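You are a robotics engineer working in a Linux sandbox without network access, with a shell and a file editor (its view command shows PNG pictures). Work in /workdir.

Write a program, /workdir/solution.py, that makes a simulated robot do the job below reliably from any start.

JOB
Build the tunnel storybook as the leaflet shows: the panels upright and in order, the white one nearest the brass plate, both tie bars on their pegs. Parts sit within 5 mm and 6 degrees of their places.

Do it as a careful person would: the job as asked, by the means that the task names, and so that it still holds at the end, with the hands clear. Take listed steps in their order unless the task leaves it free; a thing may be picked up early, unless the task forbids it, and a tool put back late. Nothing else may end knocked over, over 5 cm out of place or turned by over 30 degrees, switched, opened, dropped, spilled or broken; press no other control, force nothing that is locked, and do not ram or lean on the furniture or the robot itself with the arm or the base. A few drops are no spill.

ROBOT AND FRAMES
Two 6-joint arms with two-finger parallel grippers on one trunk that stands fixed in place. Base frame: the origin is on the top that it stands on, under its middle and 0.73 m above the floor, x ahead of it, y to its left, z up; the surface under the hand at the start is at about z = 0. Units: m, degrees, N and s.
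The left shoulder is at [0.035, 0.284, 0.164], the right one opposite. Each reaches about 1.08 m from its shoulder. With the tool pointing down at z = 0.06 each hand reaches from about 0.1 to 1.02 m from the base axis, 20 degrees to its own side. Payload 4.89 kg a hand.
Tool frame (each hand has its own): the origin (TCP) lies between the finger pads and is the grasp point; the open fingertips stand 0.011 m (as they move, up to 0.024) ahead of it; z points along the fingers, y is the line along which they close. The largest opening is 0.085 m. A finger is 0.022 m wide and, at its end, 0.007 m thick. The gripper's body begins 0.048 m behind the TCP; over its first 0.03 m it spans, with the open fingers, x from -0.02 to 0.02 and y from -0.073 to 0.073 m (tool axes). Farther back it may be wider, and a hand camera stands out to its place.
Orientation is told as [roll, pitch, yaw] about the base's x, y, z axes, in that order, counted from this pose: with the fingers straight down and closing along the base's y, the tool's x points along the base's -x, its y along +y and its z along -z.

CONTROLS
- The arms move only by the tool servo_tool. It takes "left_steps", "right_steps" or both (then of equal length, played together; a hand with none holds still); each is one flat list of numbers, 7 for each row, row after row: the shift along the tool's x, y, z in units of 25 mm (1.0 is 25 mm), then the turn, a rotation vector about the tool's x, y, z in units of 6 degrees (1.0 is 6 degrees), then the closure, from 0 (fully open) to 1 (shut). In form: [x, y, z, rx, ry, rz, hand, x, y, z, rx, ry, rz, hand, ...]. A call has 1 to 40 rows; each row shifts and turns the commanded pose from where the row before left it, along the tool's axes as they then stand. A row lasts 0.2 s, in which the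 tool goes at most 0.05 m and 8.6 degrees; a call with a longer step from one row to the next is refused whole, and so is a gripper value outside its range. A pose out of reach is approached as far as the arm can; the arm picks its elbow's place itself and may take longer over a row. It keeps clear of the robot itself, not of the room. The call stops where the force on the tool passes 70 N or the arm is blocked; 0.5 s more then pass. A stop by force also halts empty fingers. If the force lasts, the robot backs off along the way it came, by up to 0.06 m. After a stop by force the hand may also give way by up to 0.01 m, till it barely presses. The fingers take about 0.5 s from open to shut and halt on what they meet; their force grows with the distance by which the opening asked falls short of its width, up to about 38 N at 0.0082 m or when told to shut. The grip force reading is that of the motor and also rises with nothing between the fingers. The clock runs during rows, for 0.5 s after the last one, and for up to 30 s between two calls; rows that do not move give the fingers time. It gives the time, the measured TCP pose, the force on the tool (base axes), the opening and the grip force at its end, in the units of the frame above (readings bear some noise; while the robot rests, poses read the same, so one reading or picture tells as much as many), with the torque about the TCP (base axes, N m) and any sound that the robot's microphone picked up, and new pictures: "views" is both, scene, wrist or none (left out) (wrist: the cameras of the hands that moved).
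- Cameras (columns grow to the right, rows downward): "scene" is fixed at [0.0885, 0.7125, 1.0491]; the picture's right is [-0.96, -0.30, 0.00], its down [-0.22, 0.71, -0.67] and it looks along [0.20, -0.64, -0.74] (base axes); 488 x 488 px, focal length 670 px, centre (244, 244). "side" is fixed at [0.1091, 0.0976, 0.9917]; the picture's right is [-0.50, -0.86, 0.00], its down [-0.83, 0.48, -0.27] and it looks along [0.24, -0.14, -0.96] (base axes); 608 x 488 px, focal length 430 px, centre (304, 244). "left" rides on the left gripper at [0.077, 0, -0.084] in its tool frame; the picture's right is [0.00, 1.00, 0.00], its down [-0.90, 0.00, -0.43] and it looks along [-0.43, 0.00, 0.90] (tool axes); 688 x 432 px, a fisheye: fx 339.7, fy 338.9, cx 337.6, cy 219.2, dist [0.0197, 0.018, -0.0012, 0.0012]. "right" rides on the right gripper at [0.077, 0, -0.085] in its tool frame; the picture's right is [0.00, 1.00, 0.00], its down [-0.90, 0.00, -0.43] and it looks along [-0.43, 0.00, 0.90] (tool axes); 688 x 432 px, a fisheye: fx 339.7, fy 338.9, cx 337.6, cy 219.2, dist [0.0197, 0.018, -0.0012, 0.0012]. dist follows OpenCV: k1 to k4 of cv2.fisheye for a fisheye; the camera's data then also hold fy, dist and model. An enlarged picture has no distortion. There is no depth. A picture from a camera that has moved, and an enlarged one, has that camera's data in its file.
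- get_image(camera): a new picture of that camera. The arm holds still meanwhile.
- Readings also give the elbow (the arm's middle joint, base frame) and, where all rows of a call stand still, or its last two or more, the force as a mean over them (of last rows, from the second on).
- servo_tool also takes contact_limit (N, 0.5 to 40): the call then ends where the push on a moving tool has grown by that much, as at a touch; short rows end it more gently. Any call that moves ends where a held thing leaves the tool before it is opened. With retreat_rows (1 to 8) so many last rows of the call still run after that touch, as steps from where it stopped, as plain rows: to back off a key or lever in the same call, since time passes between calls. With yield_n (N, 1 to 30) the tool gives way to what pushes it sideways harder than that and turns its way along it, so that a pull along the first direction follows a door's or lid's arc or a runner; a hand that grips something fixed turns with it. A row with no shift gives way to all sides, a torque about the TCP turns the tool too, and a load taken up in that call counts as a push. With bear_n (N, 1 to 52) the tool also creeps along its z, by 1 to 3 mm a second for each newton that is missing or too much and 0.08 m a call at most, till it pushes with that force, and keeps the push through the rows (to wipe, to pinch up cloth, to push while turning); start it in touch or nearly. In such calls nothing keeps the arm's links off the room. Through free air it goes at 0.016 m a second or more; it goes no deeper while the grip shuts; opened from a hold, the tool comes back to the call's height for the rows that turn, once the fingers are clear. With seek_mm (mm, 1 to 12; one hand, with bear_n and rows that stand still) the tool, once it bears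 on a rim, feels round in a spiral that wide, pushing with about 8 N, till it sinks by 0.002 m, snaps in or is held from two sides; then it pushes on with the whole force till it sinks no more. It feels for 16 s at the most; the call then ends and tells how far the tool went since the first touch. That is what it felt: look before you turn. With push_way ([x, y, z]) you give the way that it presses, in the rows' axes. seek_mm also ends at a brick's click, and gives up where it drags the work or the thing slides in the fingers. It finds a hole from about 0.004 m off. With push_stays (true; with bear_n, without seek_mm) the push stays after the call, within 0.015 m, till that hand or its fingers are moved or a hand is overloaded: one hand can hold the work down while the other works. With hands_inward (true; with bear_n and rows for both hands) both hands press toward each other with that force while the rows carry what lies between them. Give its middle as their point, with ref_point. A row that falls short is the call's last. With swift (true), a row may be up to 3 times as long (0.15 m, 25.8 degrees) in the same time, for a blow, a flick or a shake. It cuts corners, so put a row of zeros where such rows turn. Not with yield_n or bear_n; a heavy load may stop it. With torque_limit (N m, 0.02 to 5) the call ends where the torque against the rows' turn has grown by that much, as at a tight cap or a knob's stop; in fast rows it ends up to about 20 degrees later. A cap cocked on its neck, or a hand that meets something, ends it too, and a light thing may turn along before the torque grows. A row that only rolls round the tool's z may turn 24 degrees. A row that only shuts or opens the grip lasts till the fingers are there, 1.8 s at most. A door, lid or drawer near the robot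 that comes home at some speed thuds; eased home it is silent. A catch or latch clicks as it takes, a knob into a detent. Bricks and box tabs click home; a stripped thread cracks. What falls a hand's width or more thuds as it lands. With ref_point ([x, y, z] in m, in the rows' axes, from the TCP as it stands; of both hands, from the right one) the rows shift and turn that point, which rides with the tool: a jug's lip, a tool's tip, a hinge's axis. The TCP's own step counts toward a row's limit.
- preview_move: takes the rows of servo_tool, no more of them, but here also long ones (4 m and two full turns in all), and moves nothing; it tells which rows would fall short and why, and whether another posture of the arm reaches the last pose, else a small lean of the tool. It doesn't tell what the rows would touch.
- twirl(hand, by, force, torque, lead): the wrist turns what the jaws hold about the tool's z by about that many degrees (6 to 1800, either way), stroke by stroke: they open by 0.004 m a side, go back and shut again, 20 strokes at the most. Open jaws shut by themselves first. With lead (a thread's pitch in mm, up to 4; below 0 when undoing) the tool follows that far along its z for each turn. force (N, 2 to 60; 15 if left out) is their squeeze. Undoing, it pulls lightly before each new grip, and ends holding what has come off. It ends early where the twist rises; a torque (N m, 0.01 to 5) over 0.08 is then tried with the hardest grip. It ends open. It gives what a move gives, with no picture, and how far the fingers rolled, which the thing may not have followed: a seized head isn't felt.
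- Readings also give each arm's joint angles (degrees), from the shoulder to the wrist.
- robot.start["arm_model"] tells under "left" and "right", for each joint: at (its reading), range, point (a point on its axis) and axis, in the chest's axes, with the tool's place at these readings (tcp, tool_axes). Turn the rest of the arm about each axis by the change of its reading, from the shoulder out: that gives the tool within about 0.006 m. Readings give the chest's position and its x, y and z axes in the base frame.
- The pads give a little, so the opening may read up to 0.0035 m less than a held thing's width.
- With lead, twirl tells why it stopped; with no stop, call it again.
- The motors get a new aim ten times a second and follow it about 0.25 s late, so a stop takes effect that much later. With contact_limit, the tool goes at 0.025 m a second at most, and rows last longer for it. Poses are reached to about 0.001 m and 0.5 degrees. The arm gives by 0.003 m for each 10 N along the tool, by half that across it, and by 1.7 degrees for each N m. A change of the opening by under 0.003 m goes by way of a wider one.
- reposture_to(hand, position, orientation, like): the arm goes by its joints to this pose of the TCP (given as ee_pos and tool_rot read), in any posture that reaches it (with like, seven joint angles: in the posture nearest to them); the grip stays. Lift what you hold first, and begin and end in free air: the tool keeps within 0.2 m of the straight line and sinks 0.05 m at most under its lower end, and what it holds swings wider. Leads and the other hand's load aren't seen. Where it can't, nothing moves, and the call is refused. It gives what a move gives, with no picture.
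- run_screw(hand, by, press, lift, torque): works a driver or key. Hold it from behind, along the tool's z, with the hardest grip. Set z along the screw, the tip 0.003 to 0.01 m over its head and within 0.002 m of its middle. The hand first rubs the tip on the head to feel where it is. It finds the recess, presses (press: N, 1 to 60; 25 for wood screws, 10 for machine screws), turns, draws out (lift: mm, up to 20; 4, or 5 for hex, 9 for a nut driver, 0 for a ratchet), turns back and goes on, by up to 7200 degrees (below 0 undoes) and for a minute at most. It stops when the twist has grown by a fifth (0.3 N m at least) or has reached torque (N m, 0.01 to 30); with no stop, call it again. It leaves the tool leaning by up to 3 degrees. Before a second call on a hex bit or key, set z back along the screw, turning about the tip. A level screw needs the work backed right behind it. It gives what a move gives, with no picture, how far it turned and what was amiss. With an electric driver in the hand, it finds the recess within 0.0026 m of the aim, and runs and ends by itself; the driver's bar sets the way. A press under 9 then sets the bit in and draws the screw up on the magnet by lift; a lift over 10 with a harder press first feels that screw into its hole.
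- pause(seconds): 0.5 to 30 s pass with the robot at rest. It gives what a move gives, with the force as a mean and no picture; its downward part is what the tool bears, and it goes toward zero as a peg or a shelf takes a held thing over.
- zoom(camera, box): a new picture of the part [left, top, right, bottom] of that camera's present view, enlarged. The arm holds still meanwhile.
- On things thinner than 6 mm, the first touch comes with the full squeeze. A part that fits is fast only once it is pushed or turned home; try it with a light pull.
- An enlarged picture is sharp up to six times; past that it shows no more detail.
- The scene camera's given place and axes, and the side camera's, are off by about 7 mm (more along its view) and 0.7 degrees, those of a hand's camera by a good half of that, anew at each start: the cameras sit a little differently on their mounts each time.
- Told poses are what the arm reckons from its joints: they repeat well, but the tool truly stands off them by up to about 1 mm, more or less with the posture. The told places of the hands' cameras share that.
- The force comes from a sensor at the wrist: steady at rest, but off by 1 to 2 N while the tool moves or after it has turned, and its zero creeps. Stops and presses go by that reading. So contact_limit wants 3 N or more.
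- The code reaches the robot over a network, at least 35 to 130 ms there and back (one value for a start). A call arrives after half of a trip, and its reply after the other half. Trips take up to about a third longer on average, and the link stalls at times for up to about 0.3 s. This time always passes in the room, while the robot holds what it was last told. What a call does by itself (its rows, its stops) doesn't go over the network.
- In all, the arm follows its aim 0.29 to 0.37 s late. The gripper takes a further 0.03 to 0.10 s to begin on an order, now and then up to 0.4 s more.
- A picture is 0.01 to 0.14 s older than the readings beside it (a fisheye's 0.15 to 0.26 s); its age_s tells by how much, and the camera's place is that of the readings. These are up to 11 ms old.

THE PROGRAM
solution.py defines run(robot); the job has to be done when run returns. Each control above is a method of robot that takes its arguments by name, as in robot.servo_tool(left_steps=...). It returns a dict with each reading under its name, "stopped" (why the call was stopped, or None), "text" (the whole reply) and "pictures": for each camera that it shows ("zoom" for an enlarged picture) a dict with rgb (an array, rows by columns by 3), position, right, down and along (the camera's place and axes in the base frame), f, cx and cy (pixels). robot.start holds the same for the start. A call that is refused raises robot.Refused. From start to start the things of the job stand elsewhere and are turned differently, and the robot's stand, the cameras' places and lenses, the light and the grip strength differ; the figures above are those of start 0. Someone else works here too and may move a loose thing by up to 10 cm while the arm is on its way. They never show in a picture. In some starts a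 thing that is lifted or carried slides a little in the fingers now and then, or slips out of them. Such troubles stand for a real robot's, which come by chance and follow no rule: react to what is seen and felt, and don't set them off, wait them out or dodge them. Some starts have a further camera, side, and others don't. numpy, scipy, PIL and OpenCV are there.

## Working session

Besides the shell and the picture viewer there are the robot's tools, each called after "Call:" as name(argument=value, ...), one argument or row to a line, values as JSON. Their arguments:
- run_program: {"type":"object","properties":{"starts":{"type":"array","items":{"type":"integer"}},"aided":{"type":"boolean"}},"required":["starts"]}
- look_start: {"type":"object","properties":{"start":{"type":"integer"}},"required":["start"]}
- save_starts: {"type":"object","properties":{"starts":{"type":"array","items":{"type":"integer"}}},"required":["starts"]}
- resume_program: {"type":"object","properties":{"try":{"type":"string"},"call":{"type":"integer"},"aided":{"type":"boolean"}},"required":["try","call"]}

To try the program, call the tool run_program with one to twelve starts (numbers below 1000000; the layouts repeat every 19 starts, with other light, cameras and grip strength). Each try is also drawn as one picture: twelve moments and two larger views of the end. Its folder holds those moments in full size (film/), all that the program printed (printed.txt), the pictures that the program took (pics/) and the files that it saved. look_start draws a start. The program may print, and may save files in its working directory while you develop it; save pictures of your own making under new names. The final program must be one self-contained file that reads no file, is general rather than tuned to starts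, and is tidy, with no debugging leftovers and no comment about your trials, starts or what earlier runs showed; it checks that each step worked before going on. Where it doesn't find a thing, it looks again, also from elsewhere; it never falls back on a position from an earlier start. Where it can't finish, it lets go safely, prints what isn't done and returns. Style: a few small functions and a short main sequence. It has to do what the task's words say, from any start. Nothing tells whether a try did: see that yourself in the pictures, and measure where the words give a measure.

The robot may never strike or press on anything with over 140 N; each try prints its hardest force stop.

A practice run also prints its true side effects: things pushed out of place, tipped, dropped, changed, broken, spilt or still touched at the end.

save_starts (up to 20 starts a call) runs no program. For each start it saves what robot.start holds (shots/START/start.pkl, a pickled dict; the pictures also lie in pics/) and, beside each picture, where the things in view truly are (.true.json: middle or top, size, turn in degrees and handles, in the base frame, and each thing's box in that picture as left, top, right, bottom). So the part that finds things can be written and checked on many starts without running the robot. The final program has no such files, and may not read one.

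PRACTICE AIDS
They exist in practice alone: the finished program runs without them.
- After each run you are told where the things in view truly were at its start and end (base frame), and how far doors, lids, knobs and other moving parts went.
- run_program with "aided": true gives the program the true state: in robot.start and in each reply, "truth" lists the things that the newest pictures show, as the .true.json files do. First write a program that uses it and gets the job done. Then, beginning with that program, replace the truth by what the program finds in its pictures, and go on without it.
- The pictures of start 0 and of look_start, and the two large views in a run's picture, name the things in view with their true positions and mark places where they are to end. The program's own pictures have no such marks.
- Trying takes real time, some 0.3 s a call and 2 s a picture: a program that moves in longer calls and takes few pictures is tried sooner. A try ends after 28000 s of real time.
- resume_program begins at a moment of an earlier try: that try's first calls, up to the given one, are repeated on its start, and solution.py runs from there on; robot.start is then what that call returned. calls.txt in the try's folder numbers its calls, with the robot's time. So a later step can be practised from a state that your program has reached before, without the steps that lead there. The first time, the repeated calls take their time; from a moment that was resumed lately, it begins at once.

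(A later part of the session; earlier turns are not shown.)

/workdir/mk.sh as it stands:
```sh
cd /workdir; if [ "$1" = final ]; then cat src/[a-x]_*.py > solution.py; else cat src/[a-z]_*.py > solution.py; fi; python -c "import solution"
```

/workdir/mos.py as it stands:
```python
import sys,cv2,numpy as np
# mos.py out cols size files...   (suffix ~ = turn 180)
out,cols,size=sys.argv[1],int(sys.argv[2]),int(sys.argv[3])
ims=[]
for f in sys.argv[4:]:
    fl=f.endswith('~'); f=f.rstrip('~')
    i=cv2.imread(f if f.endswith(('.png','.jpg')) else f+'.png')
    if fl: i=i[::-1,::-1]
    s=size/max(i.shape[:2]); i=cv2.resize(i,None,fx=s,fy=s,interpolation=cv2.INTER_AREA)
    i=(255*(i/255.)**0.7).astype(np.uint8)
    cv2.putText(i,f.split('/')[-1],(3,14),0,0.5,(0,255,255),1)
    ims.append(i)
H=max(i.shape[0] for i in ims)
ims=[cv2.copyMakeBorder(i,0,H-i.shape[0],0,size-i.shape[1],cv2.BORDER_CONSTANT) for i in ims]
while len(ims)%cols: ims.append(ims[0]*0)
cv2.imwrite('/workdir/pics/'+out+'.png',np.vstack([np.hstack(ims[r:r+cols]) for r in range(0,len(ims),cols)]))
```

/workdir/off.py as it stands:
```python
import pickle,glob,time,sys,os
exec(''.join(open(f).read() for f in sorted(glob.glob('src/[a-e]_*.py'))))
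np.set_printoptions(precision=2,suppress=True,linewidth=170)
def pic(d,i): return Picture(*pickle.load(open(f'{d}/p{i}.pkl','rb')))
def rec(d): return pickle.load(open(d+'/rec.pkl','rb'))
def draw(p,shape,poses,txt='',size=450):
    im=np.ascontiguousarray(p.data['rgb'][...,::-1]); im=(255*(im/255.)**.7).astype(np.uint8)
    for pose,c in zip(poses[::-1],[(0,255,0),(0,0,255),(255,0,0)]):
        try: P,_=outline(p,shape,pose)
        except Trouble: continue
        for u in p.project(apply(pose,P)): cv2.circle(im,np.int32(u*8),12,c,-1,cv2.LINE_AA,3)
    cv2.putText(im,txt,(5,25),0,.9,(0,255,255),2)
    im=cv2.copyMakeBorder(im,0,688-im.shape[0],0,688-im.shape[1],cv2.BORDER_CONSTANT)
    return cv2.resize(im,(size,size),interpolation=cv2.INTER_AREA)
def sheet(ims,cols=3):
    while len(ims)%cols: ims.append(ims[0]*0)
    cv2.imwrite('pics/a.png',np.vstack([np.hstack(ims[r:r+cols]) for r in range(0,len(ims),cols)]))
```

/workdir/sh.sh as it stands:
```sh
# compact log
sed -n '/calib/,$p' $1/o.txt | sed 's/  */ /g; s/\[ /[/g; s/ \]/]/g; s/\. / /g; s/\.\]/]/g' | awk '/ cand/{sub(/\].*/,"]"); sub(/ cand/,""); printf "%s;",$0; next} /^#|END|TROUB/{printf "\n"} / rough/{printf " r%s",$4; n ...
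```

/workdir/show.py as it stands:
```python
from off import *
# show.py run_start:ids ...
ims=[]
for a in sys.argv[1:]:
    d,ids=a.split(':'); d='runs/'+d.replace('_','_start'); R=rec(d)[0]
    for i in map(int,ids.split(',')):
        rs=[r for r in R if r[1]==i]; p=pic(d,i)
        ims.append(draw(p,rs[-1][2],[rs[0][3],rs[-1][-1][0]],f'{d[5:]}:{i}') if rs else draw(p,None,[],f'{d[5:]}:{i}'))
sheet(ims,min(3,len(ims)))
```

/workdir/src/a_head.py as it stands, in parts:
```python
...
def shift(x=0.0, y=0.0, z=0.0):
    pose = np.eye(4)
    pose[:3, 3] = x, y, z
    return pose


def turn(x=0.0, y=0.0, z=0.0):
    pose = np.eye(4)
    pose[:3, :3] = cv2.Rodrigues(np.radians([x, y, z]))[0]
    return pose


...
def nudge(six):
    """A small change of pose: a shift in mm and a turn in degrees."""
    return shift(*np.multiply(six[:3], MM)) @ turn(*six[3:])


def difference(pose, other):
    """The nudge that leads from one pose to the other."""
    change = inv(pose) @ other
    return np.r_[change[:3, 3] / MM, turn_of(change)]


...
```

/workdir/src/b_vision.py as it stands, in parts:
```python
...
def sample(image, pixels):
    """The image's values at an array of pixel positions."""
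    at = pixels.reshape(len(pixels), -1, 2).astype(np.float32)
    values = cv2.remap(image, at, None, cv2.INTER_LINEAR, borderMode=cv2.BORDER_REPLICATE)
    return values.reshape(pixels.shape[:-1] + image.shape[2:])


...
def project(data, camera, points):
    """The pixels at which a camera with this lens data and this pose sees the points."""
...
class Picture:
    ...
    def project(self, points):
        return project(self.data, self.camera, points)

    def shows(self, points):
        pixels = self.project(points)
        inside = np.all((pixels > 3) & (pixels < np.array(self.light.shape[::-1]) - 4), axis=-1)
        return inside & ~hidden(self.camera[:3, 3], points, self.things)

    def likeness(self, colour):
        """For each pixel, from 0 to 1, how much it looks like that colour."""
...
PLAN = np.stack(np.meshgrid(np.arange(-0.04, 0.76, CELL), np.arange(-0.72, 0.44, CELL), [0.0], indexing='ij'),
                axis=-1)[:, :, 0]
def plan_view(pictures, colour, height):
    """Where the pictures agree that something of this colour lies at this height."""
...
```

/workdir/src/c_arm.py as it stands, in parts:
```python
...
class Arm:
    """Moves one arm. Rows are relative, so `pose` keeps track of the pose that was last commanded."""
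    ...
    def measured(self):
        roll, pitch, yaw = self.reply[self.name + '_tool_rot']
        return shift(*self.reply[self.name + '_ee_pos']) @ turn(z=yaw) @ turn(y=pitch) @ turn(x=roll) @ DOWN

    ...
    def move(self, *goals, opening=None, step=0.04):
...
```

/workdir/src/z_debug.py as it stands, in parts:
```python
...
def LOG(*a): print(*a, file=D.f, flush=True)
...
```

```bash
cd /workdir; sh sh.sh runs/013_start0 | cut -c1-900 | grep -v "panel \[0 0 1\].*touch . [0-9.]* | r[^|]*|$"; sh sh.sh runs/013_start4 | grep  "bar\|side\|TROUB" | cut -c1-700; grep "SLID\|MOVED\|STOP\|SOUND\|SEEK\| ! \|END" runs/013_start{2,5,8,11}/o.txt | cut -c10-200
```

```text
 calib [2.2 -2.8 -2.6 0.1 -0.1 -0.3] [-0.3 0.5 0.4 -0] hue 0.14 -0.29 | left side [3.8 8.8 0 1]; right side [-0.6 7.5 0 1]; orange panel [-3.1 0.4 0 1]; red panel [6 0.3 0 1]; blue panel [-3.1 0.4 0 1]; pink panel [2.9 2.2 0 1]; teal panel [-3.6 2.3 0 1]; yellow panel [3 0.2 0 1]; green panel [-3.1 0.4 0 1]; white panel [-0.1 1 0 1]; back tie bar [3.1 -0.5 0 1]; front tie bar [1.8 1.3 0 1];
# 29 front tie bar [-51 24 1] |
# 30 left side [-0 -0 1] | r0.71 r0.81 f0.88 seen 32 [0.5 0.4 0.2 0.4] | r0.82 f0.81 held 38 [-0.7 -1.3 -0.6] err [0.7 0.3 -0.6 -0.2] | touch 1 5.5 | r0.63 r0.75 f0.79 seen 44 [-0.2 -0.8 0.4 -0.1] |
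# 45 right side [-0 -0 1] | r0.68 r0.80 f0.86 seen 47 [1.1 -0 0.1 0.4] | SLID 50 [-2.1 0 -1.8 -0.3] w 14.0 z 0.117 | r0.76 f0.82 held 53 [-1.1 -0.3 0.2] err [0.6 -0.5 1.1 0.2] | touch 1 6.2 | r0.64 r0.65 f0.87 seen 59 [-0.2 1.4 0.7 0.1] |
# 60 orange panel [-0 -0 1] | r0.67 r0.78 f0.94 seen 62 [1.1 -0.6 0.1 0.2] | r0.79 f0.87 held 68 [-2.7 -4.9 -0.9] err [-0.9 0.3 -4.5 -0.2] | touch 1 9.6 | r0.78 r0.78 f0.98 seen 74 [-0.2 0.4 0.4 0.3] |
# 75 red panel [-0 -0 1] | r0.60 r0.71 f0.94 seen 77 [1 0.2 -0.1 0.4] | r0.66 f0.84 held 83 [-1.3 -2 -0.4] err [-0.3 0.4 -2.2 -0.3] | touch 1 11.0 | r0.58 r0.61 f0.97 seen 89 [-0.4 0.3 0.3 -0.4] |
# 90 blue panel [-0 -0 1] | r0.71 r0.82 f0.93 seen 92 [0.5 0.5 -0 0.1] | r0.82 f0.84 held 98 [-1.8 -1.2 -0.7] err [-0.5 0.3 -0.7 0] | touch 1 12.5 | r0.72 r0.73 f0.95 seen 104 [0.2 -0.3 0.4 -0.2] |
# 105 pink panel [-0 -0 1] | r0.67 r0.78 f0.91 seen 107 [0.6 -0.5 0 0.2] | r0.82 f0.83 held 113 [-1.3 -4.1 -0.5] err [-0.9 -0.1 -3.3 0] | touch 1 9.8 | r0.71 r0.74 f0.98 seen 119 [1.4 0.7 0.3 0.5] |
# 120 teal panel [-0 -0 1] | r0.75 r0.87 f0.91 seen 122 [0.8 0 -0.1 0] | r0.87 f0.87 held 128 [-1.8 -2 -0.8] err [-0.8 0.2 -1.9 -0.2] | touch 1 11.3 | r0.81 r0.82 f0.98 seen 134 [-0.6 0.6 0.4 -0.4] |
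# 135 yellow panel [-0 -0 1] | r0.62 r0.68 f0.91 seen 137 [0.6 0.1 0.1 0] | r0.71 f0.88 held 143 [-3.5 -6.4 -1] err [-1.7 -0.2 -7 -0.1] | touch 1 7.3 | r0.60 r0.63 f0.98 seen 149 [-0.4 0 0.4 -0] |
# 150 green panel [-0 -0 1] | r0.61 r0.80 f0.89 seen 152 [0.9 0.4 0 -0.1] | r0.71 f0.88 held 158 [-2.2 -7.8 -0.8] err [-1.5 -0.4 -7 0] | touch 1 6.2 | r0.70 r0.71 f0.98 seen 164 [-0.3 -0.2 0.3 -0.1] |
# 165 white panel [-0 -0 1] | r0.53 r0.63 f0.84 seen 167 [1.1 -0.6 0 -0.2] | r0.90 f0.89 held 173 [-2.4 -7.7 -0.5] err [-1.3 -0.3 -7.4 -0.2] | touch 1 5.6 | r0.72 r0.78 f0.98 seen 179 [-0.5 -0 0.5 -0.3] |
# 200 back tie bar [17 -8 -1] | r0.55 r0.64 f0.82 seen 202 [1.5 0.4 0.3 0.4] | SLID 206 [2.1 -0.9 -11.2 1.5] w 14.0 z 0.192 | SLID 207 [0.1 -0 -7.7 -1.6] w 14.399999999999999 z 0.183 | r0.49 f0.53 held 208 [8.3 2.8 -3.1] err [9 0 10.1 1.6] | SLID 209 [-0.6 0.4 -5.8 -0.1] w 14.0 z 0.172 | SLID 210 [-1.1 0.6 -2.7 -0.2] w 14.0 z 0.162 | touch 1 17.3 | STOP 211 stopped in row 2 (left hand): it sank and bears again, or is held from two sides; the commanded pose is now the measured one | SEEK : [0.0013, -0.0003, -0.0082] |c | touch 1 8.5 | r0.59 r0.68 f0.62 seen 216 [0.4 -0.3 -0.3 0.3] | ! 216 choose_grip the hand cannot get at it | front tie bar [1.8 1.3 0 1]; ! 226 choose_grip the hand cannot get at it |
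# 227 front tie bar [-0 -0 1] | r0.36 r0.36 f0.37 ! 229 inspect it is not where it should be |
# 230 front tie bar [-0 -0 1] | MOVED 231 storybook leaflet [[0.624, -0.062, 0.133]] -> [0.632, -0.06, 0.133] -88.0 0 | r0.32 r0.32 f0.39 ! 232 inspect it is not where it should be | front tie bar [1.8 1.3 0 1]; ! 242 choose_grip the hand cannot get at it |
# 243 front tie bar [-0 -0 1] | r0.30 r0.31 f0.33 ! 245 inspect it is not where it should be |
# 246 front tie bar [-0 -0 1] | r0.30 r0.31 f0.38 ! 248 inspect it is not where it should be |
TROUBLE it was not found where the hand can get at it |
END calls 251 t 391.0 real 630 cpu 58 |
 calib [-1.7 2.9 -2.5 0.4 -0.3 -0.1] [-0 -1.5 0 0] hue 0.10 -0.25 | left side [1.5 7.1 0 -1]; right side [5.5 9.2 0 1]; orange panel [-1.7 1 0 -1]; red panel [1.9 1.2 0 1]; blue panel [-3.1 0.6 0 -1]; pink panel [2.3 -1.7 0 -2]; teal panel [-0.9 0.5 0 -1]; yellow panel [1 0.2 0 -2]; green panel [-1.7 1 0 -1]; white panel [-2 -0.2 0 1]; back tie bar [-1.3 -0.4 0 1]; front tie bar [1 0.2 0 1];
# 29 front tie bar [34 -16 1] |
# 30 left side [-0 -0 1] | r0.65 r0.79 f0.82 seen 32 [-0.8 -0.1 -0 0.2] | r0.69 f0.77 held 38 [1.1 -1.1 0.3] err [0.1 -0.1 -0.1 -0] | touch 1 5.2 | r0.73 r0.73 f0.80 seen 44 [-0.3 1.3 0 -0.1] |
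# 45 right side [-0 -8 1] | r0.64 r0.73 f0.86 seen 47 [-1 0 -0.2 -0.1] | r0.70 f0.83 held 53 [1.2 -0.6 -0.1] err [0.1 -0.6 0.2 0.1] | touch 1 6.7 | r0.61 r0.63 f0.75 seen 59 [-0.6 -0.6 0 -0] |
# 180 back tie bar [-0 -0 1] | r0.64 r0.74 f0.97 seen 182 [-0.3 -0.7 0 -0.2] | SLID 186 [0.7 0.7 -2.7 -1.7] w 14.0 z 0.190 | r0.37 f0.43 held 188 [3.3 5.1 -4.4] err [4.6 0.1 6.3 1.8] | SLID 189 [-1.2 -0 -0.2 -0.3] w 14.0 z 0.169 | touch 1 16.9 | SEEK : [-0.0057, -0.0004, 0.0002] |c | touch 1 17.1 | r0.62 f0.80 held 194 [-4.9 -2.4 -5.2] err [0.6 -0.2 1.9 -0.3] | touch 1 14.4 | STOP 197 stopped in row 2 (left hand): it sank and bears again, or is held from two sides; the commanded pose is now the measured one | SEEK : [-0.0014, 0.0015, -0.0078] |c | touch 1 6.6 | r0.66 r0.66 f0.71 seen 202 [-1.1 -1 0.2 0.2] |
# 203 front tie bar [51 -0 1] | r0.57 r0.67 f0.88 seen 205 [-1 -0.2 0 0.4] | r0.62 f0.72 held 211 [1.9 0.3 -3.9] err [2.1 -0.2 -0.2 -0.1] | touch 1 9.4 | SEEK : [-0.0006, 0.0008, 0.0] |chest | touch 1 9.1 | r0.60 f0.63 held 217 [0.2 -0.7 -1.3] err [2.1 0.4 0.3 -0.4] | touch 1 10.1 | SEEK : [-0.0072, -0.0011, 0.0007] |c | touch 1 10.5 | r0.54 f0.63 held 223 [0.2 0.1 -0.7] err [2.7 0.5 -0.1 -0.4] | touch 1 23.9 | STOP 226 stopped in row 2 (left hand): it sank and bears again, or is held from two sides; the commanded pose is now the measured one | SEEK : [0.0005, -0.0006, -0.0135] |c | touch 1 10.6 |
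TROUBLE it does not go in |
start2/o.txt:  SLID 187 [-2.5 -0.2  0.6  0.1] w 14.0 z 0.193
start2/o.txt:   STOP 192 stopped in row 2 (left hand): it sank and bears again, or is held from two sides; the commanded pose is now the measured one
start2/o.txt:  SEEK : [0.001, 0.0029, -0.0069]
start2/o.txt:   STOP 198 stopped in row 2 (left hand): it sank and bears again, or is held from two sides; the commanded pose is now the measured one
start2/o.txt:  SEEK : [-0.0005, 0.0032, -0.0087]
start2/o.txt:  SEEK : [-0.005, 0.0019, 0.0]
start2/o.txt:  SEEK : [-0.0049, 0.0022, -0.0001]
start2/o.txt:   STOP 227 stopped in row 2 (left hand): it sank and bears again, or is held from two sides; the commanded pose is now the measured one
start2/o.txt:  SEEK : [0.0025, 0.0033, -0.0135]
start2/o.txt:END calls 232 t 457.3 real 827 cpu 55
start5/o.txt:  SLID 67 [ 0.4  0.1 -5.8 -0. ] w 2.0 z 0.237
start5/o.txt:  SLID 96 [ 0.1  0.1 -4.1  0.3] w 2.0 z 0.259
start5/o.txt:  SLID 142 [  0.4  -0.4 -10.2  -0.2] w 2.0 z 0.237
start5/o.txt:  SLID 159 [-1.7 -0.2 -1.8 -0. ] w 2.0 z 0.236
start5/o.txt:END calls 209 t 377.0 real 589 cpu 53
start8/o.txt:   STOP 42 stopped in row 2 (left hand): it sank and bears again, or is held from two sides; the commanded pose is now the measured one
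start8/o.txt:  SEEK : [0.0001, 0.0018, -0.02]
start8/o.txt:   STOP 59 stopped in row 2 (left hand): it sank and bears again, or is held from two sides; the commanded pose is now the measured one
start8/o.txt:  SEEK : [-0.0009, 0.002, -0.0201]
start8/o.txt:  SLID 85 [ 2.3 -0.5 -0.8  0.6] w 2.0999999999999996 z 0.099
start8/o.txt:  SLID 115 [ 2.2 -0.7  0.3  0.4] w 2.0999999999999996 z 0.099
start8/o.txt:  SLID 161 [ 5.  -0.6 -1.8 -0.1] w 2.0999999999999996 z 0.259
start8/o.txt:  SLID 176 [ 2.1 -0.8  0.2  0.5] w 1.6 z 0.259
start8/o.txt:  SLID 192 [ 2.4 -0.2  0.7 -0. ] w 14.0 z 0.184
start8/o.txt:END calls 214 t 402.0 real 592 cpu 53
start11/o.txt:  SLID 37 [ 1.   2.  -0.7  0.3] w 13.899999999999999 z 0.278
start11/o.txt:  SLID 38 [ 1.2  0.2 -3.2 -0.2] w 13.899999999999999 z 0.162
start11/o.txt:   STOP 57 stopped in row 2 (left hand): it sank and bears again, or is held from two sides; the commanded pose is now the measured one
start11/o.txt:  SEEK : [-0.0057, -0.0002, -0.0065]
start11/o.txt:  SLID 118 [ 0.2  1.2 -3.  -0.5] w 2.0 z 0.260
start11/o.txt:  SLID 134 [-1.   1.  -3.8 -0. ] w 2.0 z 0.236
start11/o.txt:  SLID 152 [-0.2  1.3 -6.9 -0.2] w 2.0 z 0.133
start11/o.txt:  MOVED 173 storybook leaflet [[0.662, -0.157, 0.133]] -> [0.682, -0.147, 0.133] -96.0 0
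start11/o.txt:  ! 174 inspect it is not where it should be
start11/o.txt:  ! 187 inspect it is not where it should be
start11/o.txt:  MOVED 189 storybook leaflet [[0.684, -0.147, 0.134]] -> [0.723, -0.203, 0.144] -90.0 9
start11/o.txt:  ! 190 inspect it is not where it should be
start11/o.txt:  MOVED 192 storybook leaflet [[0.723, -0.203, 0.144]] -> [0.704, -0.204, 0.133] -90.0 0
start11/o.txt:  SLID 197 [ 0.1  1.7 -3.9 -0.2] w 2.0 z 0.259
start11/o.txt:  SLID 211 [ 2.2 -0.2 -0.5  0.1] w 13.899999999999999 z 0.025
start11/o.txt:  SLID 213 [-0.1  0.8 -0.1 -0.3] w 13.899999999999999 z 0.182
start11/o.txt:END calls 235 t 425.6 real 634 cpu 62
```

```bash
cd /workdir; python show.py 013_0:208,216 013_4:188,202,211 013_2:189;  sh sh.sh runs/013_start2 | grep  "^#.*bar" | cut -c1-700| sed 's/STOP[^|]*|//g'; sh sh.sh runs/013_start8 | grep  "^#.*side\|calib" | cut -c1-400| sed 's/STOP[^|]*|//g'; sh sh.sh runs/013_start11 | grep  "^#.*side\|white" | cut -c1-500| sed 's/STOP[^|]*|//g'
```

```text
# 29 back tie bar [-51 8 -1] |
# 30 front tie bar [-0 -0 1] |
# 181 back tie bar [0 16 -1] | r0.68 r0.73 f0.74 seen 183 [1.3 0.6 0.1 -0.2] | SLID 187 [-2.5 -0.2 0.6 0.1] w 14.0 z 0.193 | r0.62 f0.62 held 189 [0.9 0.7 1.3] err [2.6 0 0.3 0.1] | touch 1 18.9 |  SEEK : [0.001, 0.0029, -0.0069] |che | touch 1 11.3 | r0.59 f0.62 held 195 [0.3 0.6 0.9] err [3.4 0.1 0.3 0.4] | touch 1 15.7 |  SEEK : [-0.0005, 0.0032, -0.0087] |c | touch 0 3.4 | r0.63 r0.67 f0.96 seen 203 [-0.6 1.3 0.5 0] |
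# 204 front tie bar [-0 -0 1] | r0.63 r0.68 f0.95 seen 206 [-0.5 -0.6 0.2 -0.3] | r0.61 f0.66 held 212 [5.7 2.6 2.1] err [5 -0.5 1.9 0.1] | touch 1 20.4 | SEEK : [-0.005, 0.0019, 0.0] |chest  | touch 1 20.3 | r0.60 f0.68 held 218 [-0.8 0.2 1.1] err [4 -0.3 2.2 0.1] | touch 1 20.5 | SEEK : [-0.0049, 0.0022, -0.0001] |c | touch 1 20.3 | r0.64 f0.79 held 224 [-2.4 -0.7 0.3] err [2.1 -0.4 1.6 0.1] | touch 1 19.7 |  SEEK : [0.0025, 0.0033, -0.0135] |ch | touch 1 5.9 | r0.63 r0.70 f0.94 seen 232 [-0.3 0.8 0.4 -0.1] |
 calib [-3.1 3.2 2.7 -0.3 -0.4 0.3] [-0.3 -2.1 0.5 -0] hue 0.10 -0.25 | left side [0.8 8.6 0 1]; right side [-2.9 5.9 0 0]; orange panel [-1.9 1.2 0 0]; red panel [8.1 -0.2 0 -2]; blue panel [-4 0.4 0 0]; pink panel [4.9 1.3 0 1]; teal panel [-7 0.7 0 0]; yellow panel [-1 -0.1 0 -2]; green panel [-3 0.3 0 0]; white panel [-10.2 0.9 0 -2]; back tie bar [-1 1 0 0]; front tie bar [-3.1 0.4 0 0];
# 31 left side [-0 -0 1] | r0.66 r0.76 f0.88 seen 33 [-1.3 0.2 -0 -0.4] | r0.73 f0.83 held 39 [1.3 0.3 0.3] err [0.1 0.7 1.4 0] | touch 1 26.1 |  SEEK : [0.0001, 0.0018, -0.02] |ches | touch 1 6.0 | r0.68 r0.71 f0.82 seen 47 [0.4 1.7 0.6 0] |
# 48 right side [-0 -0 1] | r0.68 r0.81 f0.83 seen 50 [-1.9 -0.6 -0.2 0.1] | r0.74 f0.87 held 56 [0.7 0.4 0.3] err [-0.2 -1.4 1.2 -0] | touch 1 26.2 |  SEEK : [-0.0009, 0.002, -0.0201] |ch | touch 1 6.1 | r0.55 r0.65 f0.87 seen 64 [0.1 -2.1 0.6 -0.3] |
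 calib [-6.8 3.1 2.2 -0.5 -0 0.1] [2.3 -0.2 0.3 0.1] hue 0.12 -0.25 | left side [5.9 3.3 0 1]; right side [-0.2 5.5 0 0]; orange panel [-4.1 0.4 0 0]; red panel [7.6 -2.6 0 1]; blue panel [-0.8 -1.1 0 0]; pink panel [4.5 -3.7 0 -2]; teal panel [-1 -0.2 0 0]; yellow panel [3.5 -3.6 0 -2]; green panel [-1.7 -2.3 0 0]; white panel [-267.7 -409.2 0 -17]; back tie bar [-0.8 -1.2 0 0]; front tie bar [1.1 -0.9 0 0];
# 31 left side [-0 -8 1] | r0.67 r0.75 f0.86 seen 33 [0.1 -3 -0.3 -0.1] | SLID 37 [1 2 -0.7 0.3] w 13.899999999999999 z 0.278 | SLID 38 [1.2 0.2 -3.2 -0.2] w 13.899999999999999 z 0.162 | r0.82 f0.92 held 39 [-1 -3.7 -0.5] err [-1.7 -0.2 -0.5 0.2] | touch 1 5.5 | r0.73 r0.74 f0.81 seen 45 [-2 -0.4 0.3 0.1] |
# 46 right side [-0 -0 1] | r0.59 r0.74 f0.87 seen 48 [1 -2.1 -0 0.4] | r0.68 f0.89 held 54 [-1 0.5 0.2] err [-0.3 0.2 1 0.1] | touch 1 25.6 |  SEEK : [-0.0057, -0.0002, -0.0065] | | touch 1 18.6 | r0.70 f0.73 held 60 [2.9 -0.1 -1.2] err [1.9 0.4 -0.1 0.4] | touch 1 6.6 | r0.57 r0.61 f0.81 seen 66 [2.9 0.5 0.1 0.2] |
# 172 white panel [-0 -0 1] | MOVED 173 storybook leaflet [[0.662, -0.157, 0.133]] -> [0.682, -0.147, 0.133] -96.0 0 | r0.11 r0.14 f0.18 ! 174 inspect it is not where it should be | white panel [-211.7 -451.9 0 -23]; back tie bar [-0.8 -1.2 0 0]; front tie bar [1.1 -0.9 0 0];
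# 185 white panel [-0 -0 1] | r0.12 r0.14 f0.11 ! 187 inspect it is not where it should be |
# 188 white panel [-0 -0 1] | MOVED 189 storybook leaflet [[0.684, -0.147, 0.134]] -> [0.723, -0.203, 0.144] -90.0 9 | r0.17 r0.18 f0.24 ! 190 inspect it is not where it should be |
# 191 white panel [-0 -0 1] | MOVED 192 storybook leaflet [[0.723, -0.203, 0.144]] -> [0.704, -0.204, 0.133] -90.0 0 | r0.58 r0.68 f0.87 seen 193 [0.1 -3.6 -0.2 -0] | SLID 197 [0.1 1.7 -3.9 -0.2] w 2.0 z 0.259 | r0.81 f0.93 held 199 [-1.3 -7.3 -0.4] err [-2 -1 -3.8 0.1] | touch 1 12.9 | r0.75 r0.80 f0.99 seen 205 [1 -2.7 0.3 0.2] |
```

View /workdir/pics/a.png

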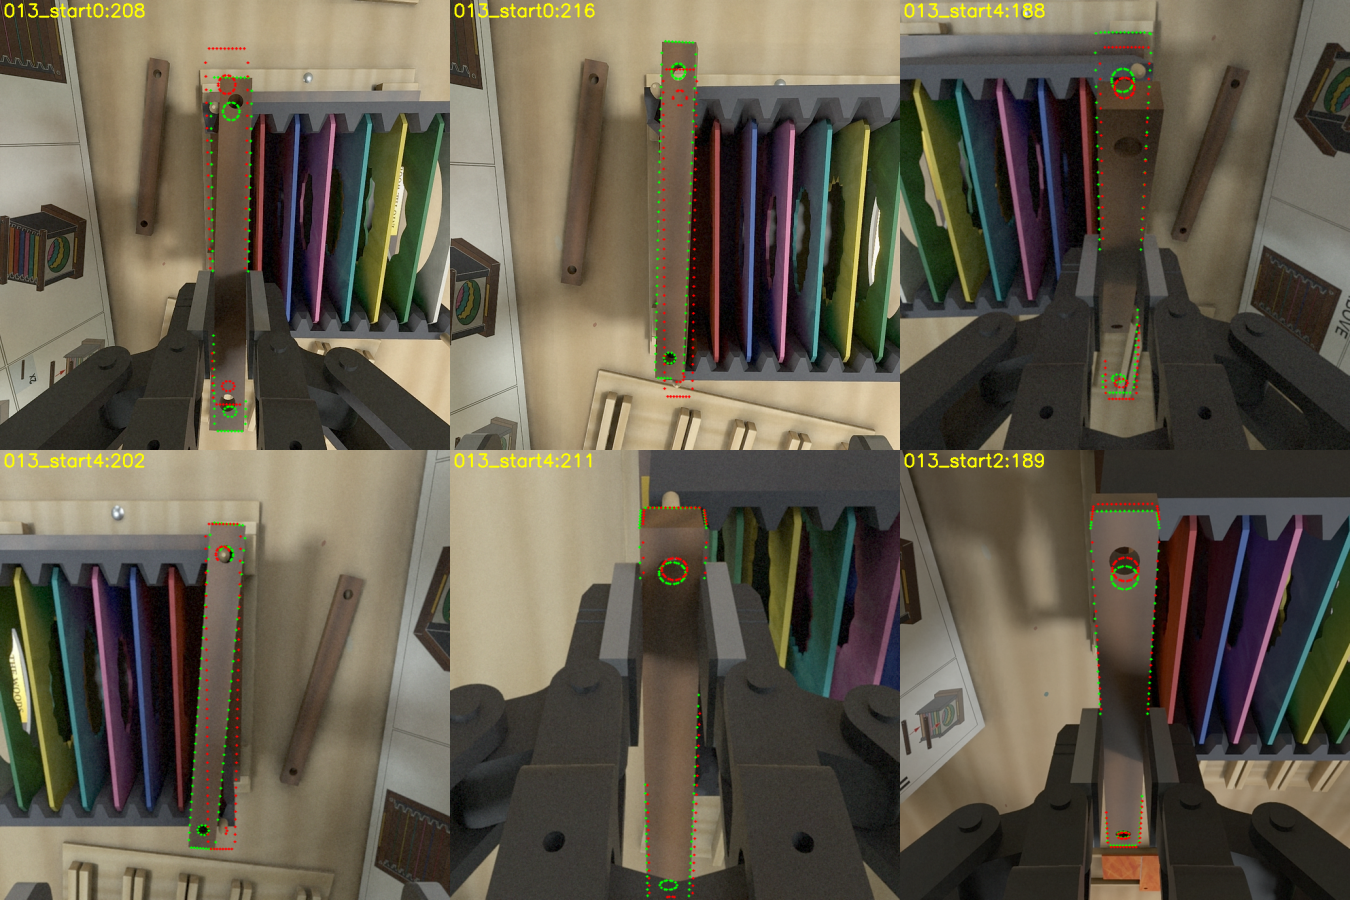

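```bash
cd /workdir; cp src/y_test.py y_main.txt; cat > src/y_test.py <<'E'
def run(robot):
    robot.start['arm_model']={'left':{'point':[[0.06,0.42,0]]}}
    a=Arm(robot,'left'); a.closure=1; H=a.pose.copy()
    for i,z in enumerate((0,0.02,0.05,0.08,0.11,0.14,0.165)):
        a.move(shift(z=z)@H,step=0.02); r=robot.get_image(camera='left'); cv2.imwrite('l%d.png'%i,r['pictures']['left']['rgb'][...,::-1])
        LOG(z,difference(a.pose,a.measured()),a.reply['left_contact_force'],[(t['centre'],t['tilt']) for t in r['truth'] if 'tie' in t['name']])
E
sh mk.sh; cp y_main.txt src/y_test.py
```

```text
(no output)
```

Call:
resume_program(
  try="013_start4",
  call=185,
  aided=true,
)

```text
start 4: the program ran to its end; ended at 351 s after 14 calls; force stops 0; side effects: tb bar is still touched; picture: runs/014_start4/film.png
truly, at the start (base frame, m): black pleated side middle [0.421, 0.22, 0.069], turned -149.0 degrees; black pleated side middle [0.51, -0.306, 0.069], turned 173.0 degrees; white painted panel middle [0.416, -0.294, 0.051], turned -97.0 degrees; green painted panel middle [0.262, 0.126, 0.051], turned -59.0 degrees; yellow painted panel middle [0.326, -0.283, 0.051], turned -97.0 degrees; teal painted panel middle [0.378, 0.195, 0.051], turned -59.0 degrees; pink painted panel middle [0.46, -0.3, 0.051], turned -97.0 degrees; blue painted panel middle [0.301, 0.149, 0.051], turned -59.0 degrees; red painted panel middle [0.371, -0.288, 0.051], turned -97.0 degrees; orange painted panel middle [0.34, 0.172, 0.051], turned -59.0 degrees; dark tie bar middle [0.175, -0.317, 0.005], turned -154.0 degrees; dark tie bar middle [0.524, -0.079, 0.005], turned -103.0 degrees; storybook leaflet middle [0.672, -0.067, 0.133], turned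 -90.0 degrees; slotted rack middle [0.424, -0.295, 0.01], turned -97.0 degrees; dark wooden plinth middle [0.39, -0.062, 0.019], turned -90.0 degrees; brown front cover middle [0.54, 0.442, 0.014], turned -90.0 degrees
truly, at the end (base frame, m): black pleated side middle [0.391, -0.005, 0.076], turned -90.0 degrees; black pleated side middle [0.391, -0.121, 0.076], turned 90.0 degrees; white painted panel middle [0.331, -0.063, 0.078], turned -90.0 degrees; green painted panel middle [0.349, -0.063, 0.078], turned -90.0 degrees; yellow painted panel middle [0.366, -0.063, 0.078], turned -90.0 degrees; teal painted panel middle [0.383, -0.063, 0.078], turned -90.0 degrees; pink painted panel middle [0.399, -0.063, 0.078], turned -90.0 degrees; blue painted panel middle [0.416, -0.063, 0.078], turned -90.0 degrees; red painted panel middle [0.433, -0.063, 0.078], turned -90.0 degrees; orange painted panel middle [0.45, -0.063, 0.078], turned -90.0 degrees; dark tie bar middle [0.176, -0.318, 0.167], turned -155.0 degrees; dark tie bar middle [0.524, -0.079, 0.005], turned -103.0 degrees; slotted rack middle [0.428, -0.296, 0.01], turned -97.0 degrees; dark wooden plinth middle [0.391, -0.063, 0.019], turned -90.0 degrees
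truly, parts that move: orange page flap turns from 180 (shut) to 0 (open) degrees: -0 at the start, -0 to -0 on the way, -0 at the end; purple page flap turns from 180 (shut) to 0 (open) degrees: -0 at the start, -0 to -0 on the way, -0 at the end
```

```bash
cd /workdir; cat runs/014*/o.txt | cut -c1-300; r=runs/014_start4; python mos.py a 2 560 $r/l0 $r/l3 $r/l4 $r/l6
```

```text
0 [ 0.  0.  0. -0.  0. -0.] [0.0, 0.2, -0.8] [([0.175, -0.317, 0.005], 1), ([0.524, -0.079, 0.005], 0)]
0.02 [-0.2  0.   0.1 -0.   0.  -0. ] [-0.1, -0.1, 0.0] [([0.175, -0.318, 0.025], 1), ([0.524, -0.079, 0.005], 0)]
0.05 [-0.  0.  0. -0. -0. -0.] [-1.5, 4.1, -7.1] [([0.175, -0.316, 0.052], 20), ([0.524, -0.079, 0.005], 0)]
0.08 [ 0.3 -0.5 -0.7  0.5 -0.3  0.3] [-2.9, 5.3, -4.5] [([0.175, -0.316, 0.083], 41), ([0.524, -0.079, 0.005], 0)]
0.11 [-0.  0.  0. -0. -0. -0.] [-0.8, 1.3, -0.7] [([0.177, -0.318, 0.114], 44), ([0.524, -0.079, 0.005], 0)]
0.14 [-0.2  0.1  0.2 -0.2 -0.1 -0.2] [0.1, -0.7, -0.8] [([0.176, -0.318, 0.142], 45), ([0.524, -0.079, 0.005], 0)]
0.165 [-0.5  0.  -0.2 -0.2 -0.1 -0.2] [0.2, -0.3, -1.8] [([0.176, -0.318, 0.167], 45), ([0.524, -0.079, 0.005], 0)]
END calls 14 t 350.9 real 21 cpu 0
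```

View /workdir/pics/a.png

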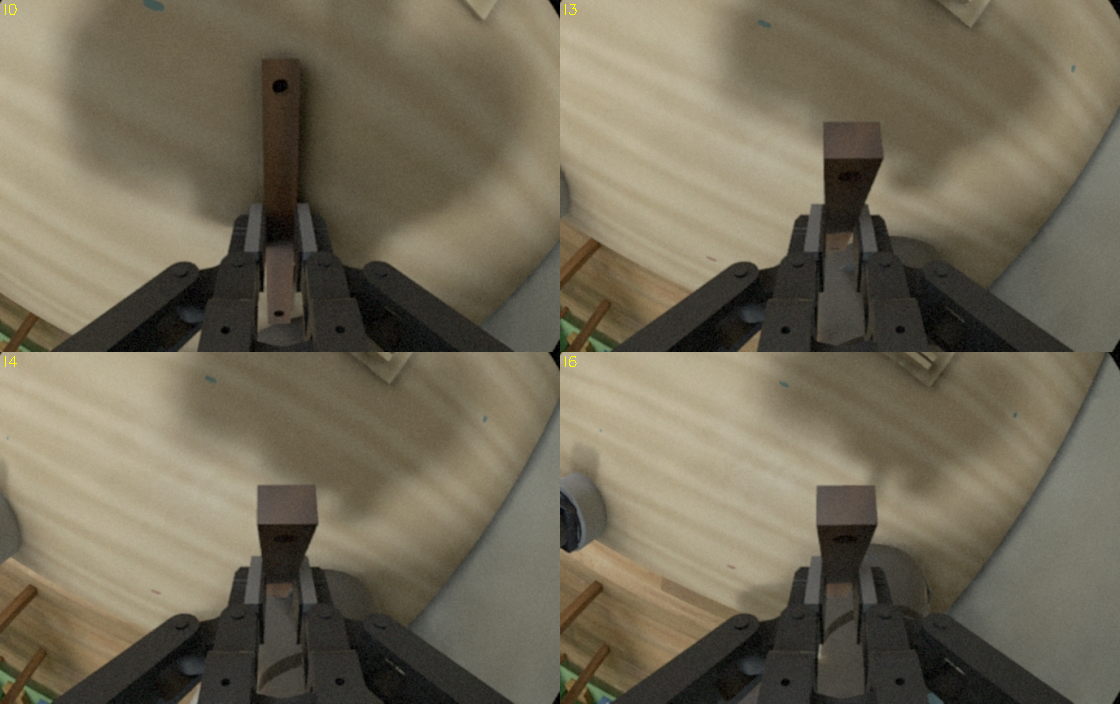

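```bash
cd /workdir
cat > t4.py <<'E'
from off import *
for d in sorted(glob.glob('runs/013*'))+['runs/011_start3']:
    R,fix,P,th,M=rec(d); T=shift(*th['dark wooden plinth'][0]['centre'][:2],.032)
    S=[(pic(d,r[1]).camera,r[-1][0]) for r in R if r[0]=='fine'][:8]
    T=shift(*(np.round((T[:2,3]-[.04,-.0125])/.05)*.05+[.04,-.0125]),.032)
    for sig in (1e-4,.4):
        def mis(v):
            o=[]
            for c,p in S:
                t=shift(*(c@inv(M))[:3,3]); o.append(difference(T@nudge([*v[6:9],0,0,v[9]]),t@turn(*v[10:12])@inv(t)@c@nudge(v[:6])@inv(c)@p)/[.3,.3,.4,.25,.25,.1])
            return np.r_[np.ravel(o),v/[4,4,4,.4,.4,.4,20,20,1,5,sig,sig]]
        r=least_squares(mis,np.zeros(12),loss='soft_l1'); v=r.x
        print(d[-7:],'%.1f'%r.cost,v[:6],v[6:10],v[10:],'at 93mm',v[6:8]-np.radians([-v[11],v[10]])*93)
E
python t4.py
```

```text
_start0 5.2 [ 2.2  -2.83 -2.57  0.14 -0.11 -0.32] [-0.25  0.96  0.36 -0.03] [-0.  0.] at 93mm [-0.25  0.96]
_start0 4.7 [ 2.03 -2.84 -2.58  0.14 -0.07 -0.3 ] [-0.36  0.71  0.37 -0.04] [-0.08  0.03] at 93mm [-0.3   0.85]
start11 6.0 [-6.75  3.15  2.21 -0.46 -0.02  0.07] [2.27 0.34 0.26 0.08] [0. 0.] at 93mm [2.27 0.34]
start11 4.3 [-6.79  2.8   2.19 -0.53 -0.01  0.08] [1.75 0.46 0.24 0.07] [0.04 0.17] at 93mm [2.03 0.39]
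_start2 4.6 [-0.77  0.04 -3.57  0.   -0.36  0.3 ] [-0.34 -0.65  0.44  0.11] [ 0. -0.] at 93mm [-0.34 -0.65]
_start2 4.5 [-0.71  0.09 -3.56  0.01 -0.38  0.3 ] [-0.24 -0.57  0.44  0.11] [ 0.02 -0.03] at 93mm [-0.3  -0.61]
_start4 4.7 [-1.7   2.9  -2.5   0.37 -0.28 -0.07] [-0.01 -0.97  0.02  0.02] [ 0. -0.] at 93mm [-0.01 -0.97]
_start4 4.6 [-1.64  2.88 -2.5   0.37 -0.3  -0.07] [-0.01 -0.86  0.01  0.02] [ 0.04 -0.  ] at 93mm [-0.01 -0.92]
_start5 4.9 [-0.88 -3.84 -4.65 -0.24 -0.17  0.25] [-0.5  -0.45  0.57  0.02] [ 0. -0.] at 93mm [-0.5  -0.45]
_start5 4.5 [-0.75 -3.81 -4.65 -0.23 -0.19  0.24] [-0.38 -0.27  0.57  0.02] [ 0.06 -0.04] at 93mm [-0.44 -0.37]
_start8 5.5 [-3.08  3.23  2.74 -0.26 -0.45  0.28] [-0.25 -1.64  0.51 -0.02] [0. 0.] at 93mm [-0.25 -1.64]
_start8 5.0 [-2.99  3.07  2.73 -0.29 -0.47  0.27] [-0.4  -1.4   0.48 -0.02] [0.08 0.05] at 93mm [-0.32 -1.53]
_start3 3.4 [-2.46 -0.84  3.14  0.04  0.2  -0.17] [-0.14 -1.    0.14 -0.1 ] [ 0. -0.] at 93mm [-0.14 -1.  ]
_start3 2.9 [-2.32 -0.73  3.15  0.07  0.17 -0.18] [ 0.09 -0.84  0.14 -0.09] [ 0.05 -0.08] at 93mm [-0.03 -0.93]
```

```bash
cd /workdir; cat > t5.py <<'E'
from off import *
def ov(d):
    R,fix,P,th,M=rec(d); ps=[pic(d,i) for i in R[0][1]]
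    for p in ps: p.camera=p.camera@fix
    return ps,P,th
if __name__=='__main__':
  ims=[]
  for s in (0,2,11):
    ps,P,th=ov(f'runs/013_start{s}')
    m=np.max([p.shows(PLAN)*sample(p.likeness('table'),p.project(PLAN)) for p in ps],axis=0)
    b=cv2.blur(m,(21,21))<.5
    im=np.uint8(np.dstack([m*200,m*200,m*200+b*55])); im[b,2]=180
    w=np.uint8(np.clip(plan_view(ps,'white',.092),0,1)*255)
    ims.append(np.vstack([im[::-1,::-1],np.dstack([w]*3)[::-1,::-1]]))
  cv2.imwrite('pics/a.png',cv2.resize(np.hstack(ims),None,fx=.8,fy=.8,interpolation=cv2.INTER_AREA))
E
python t5.py
```

```text
(no output)
```

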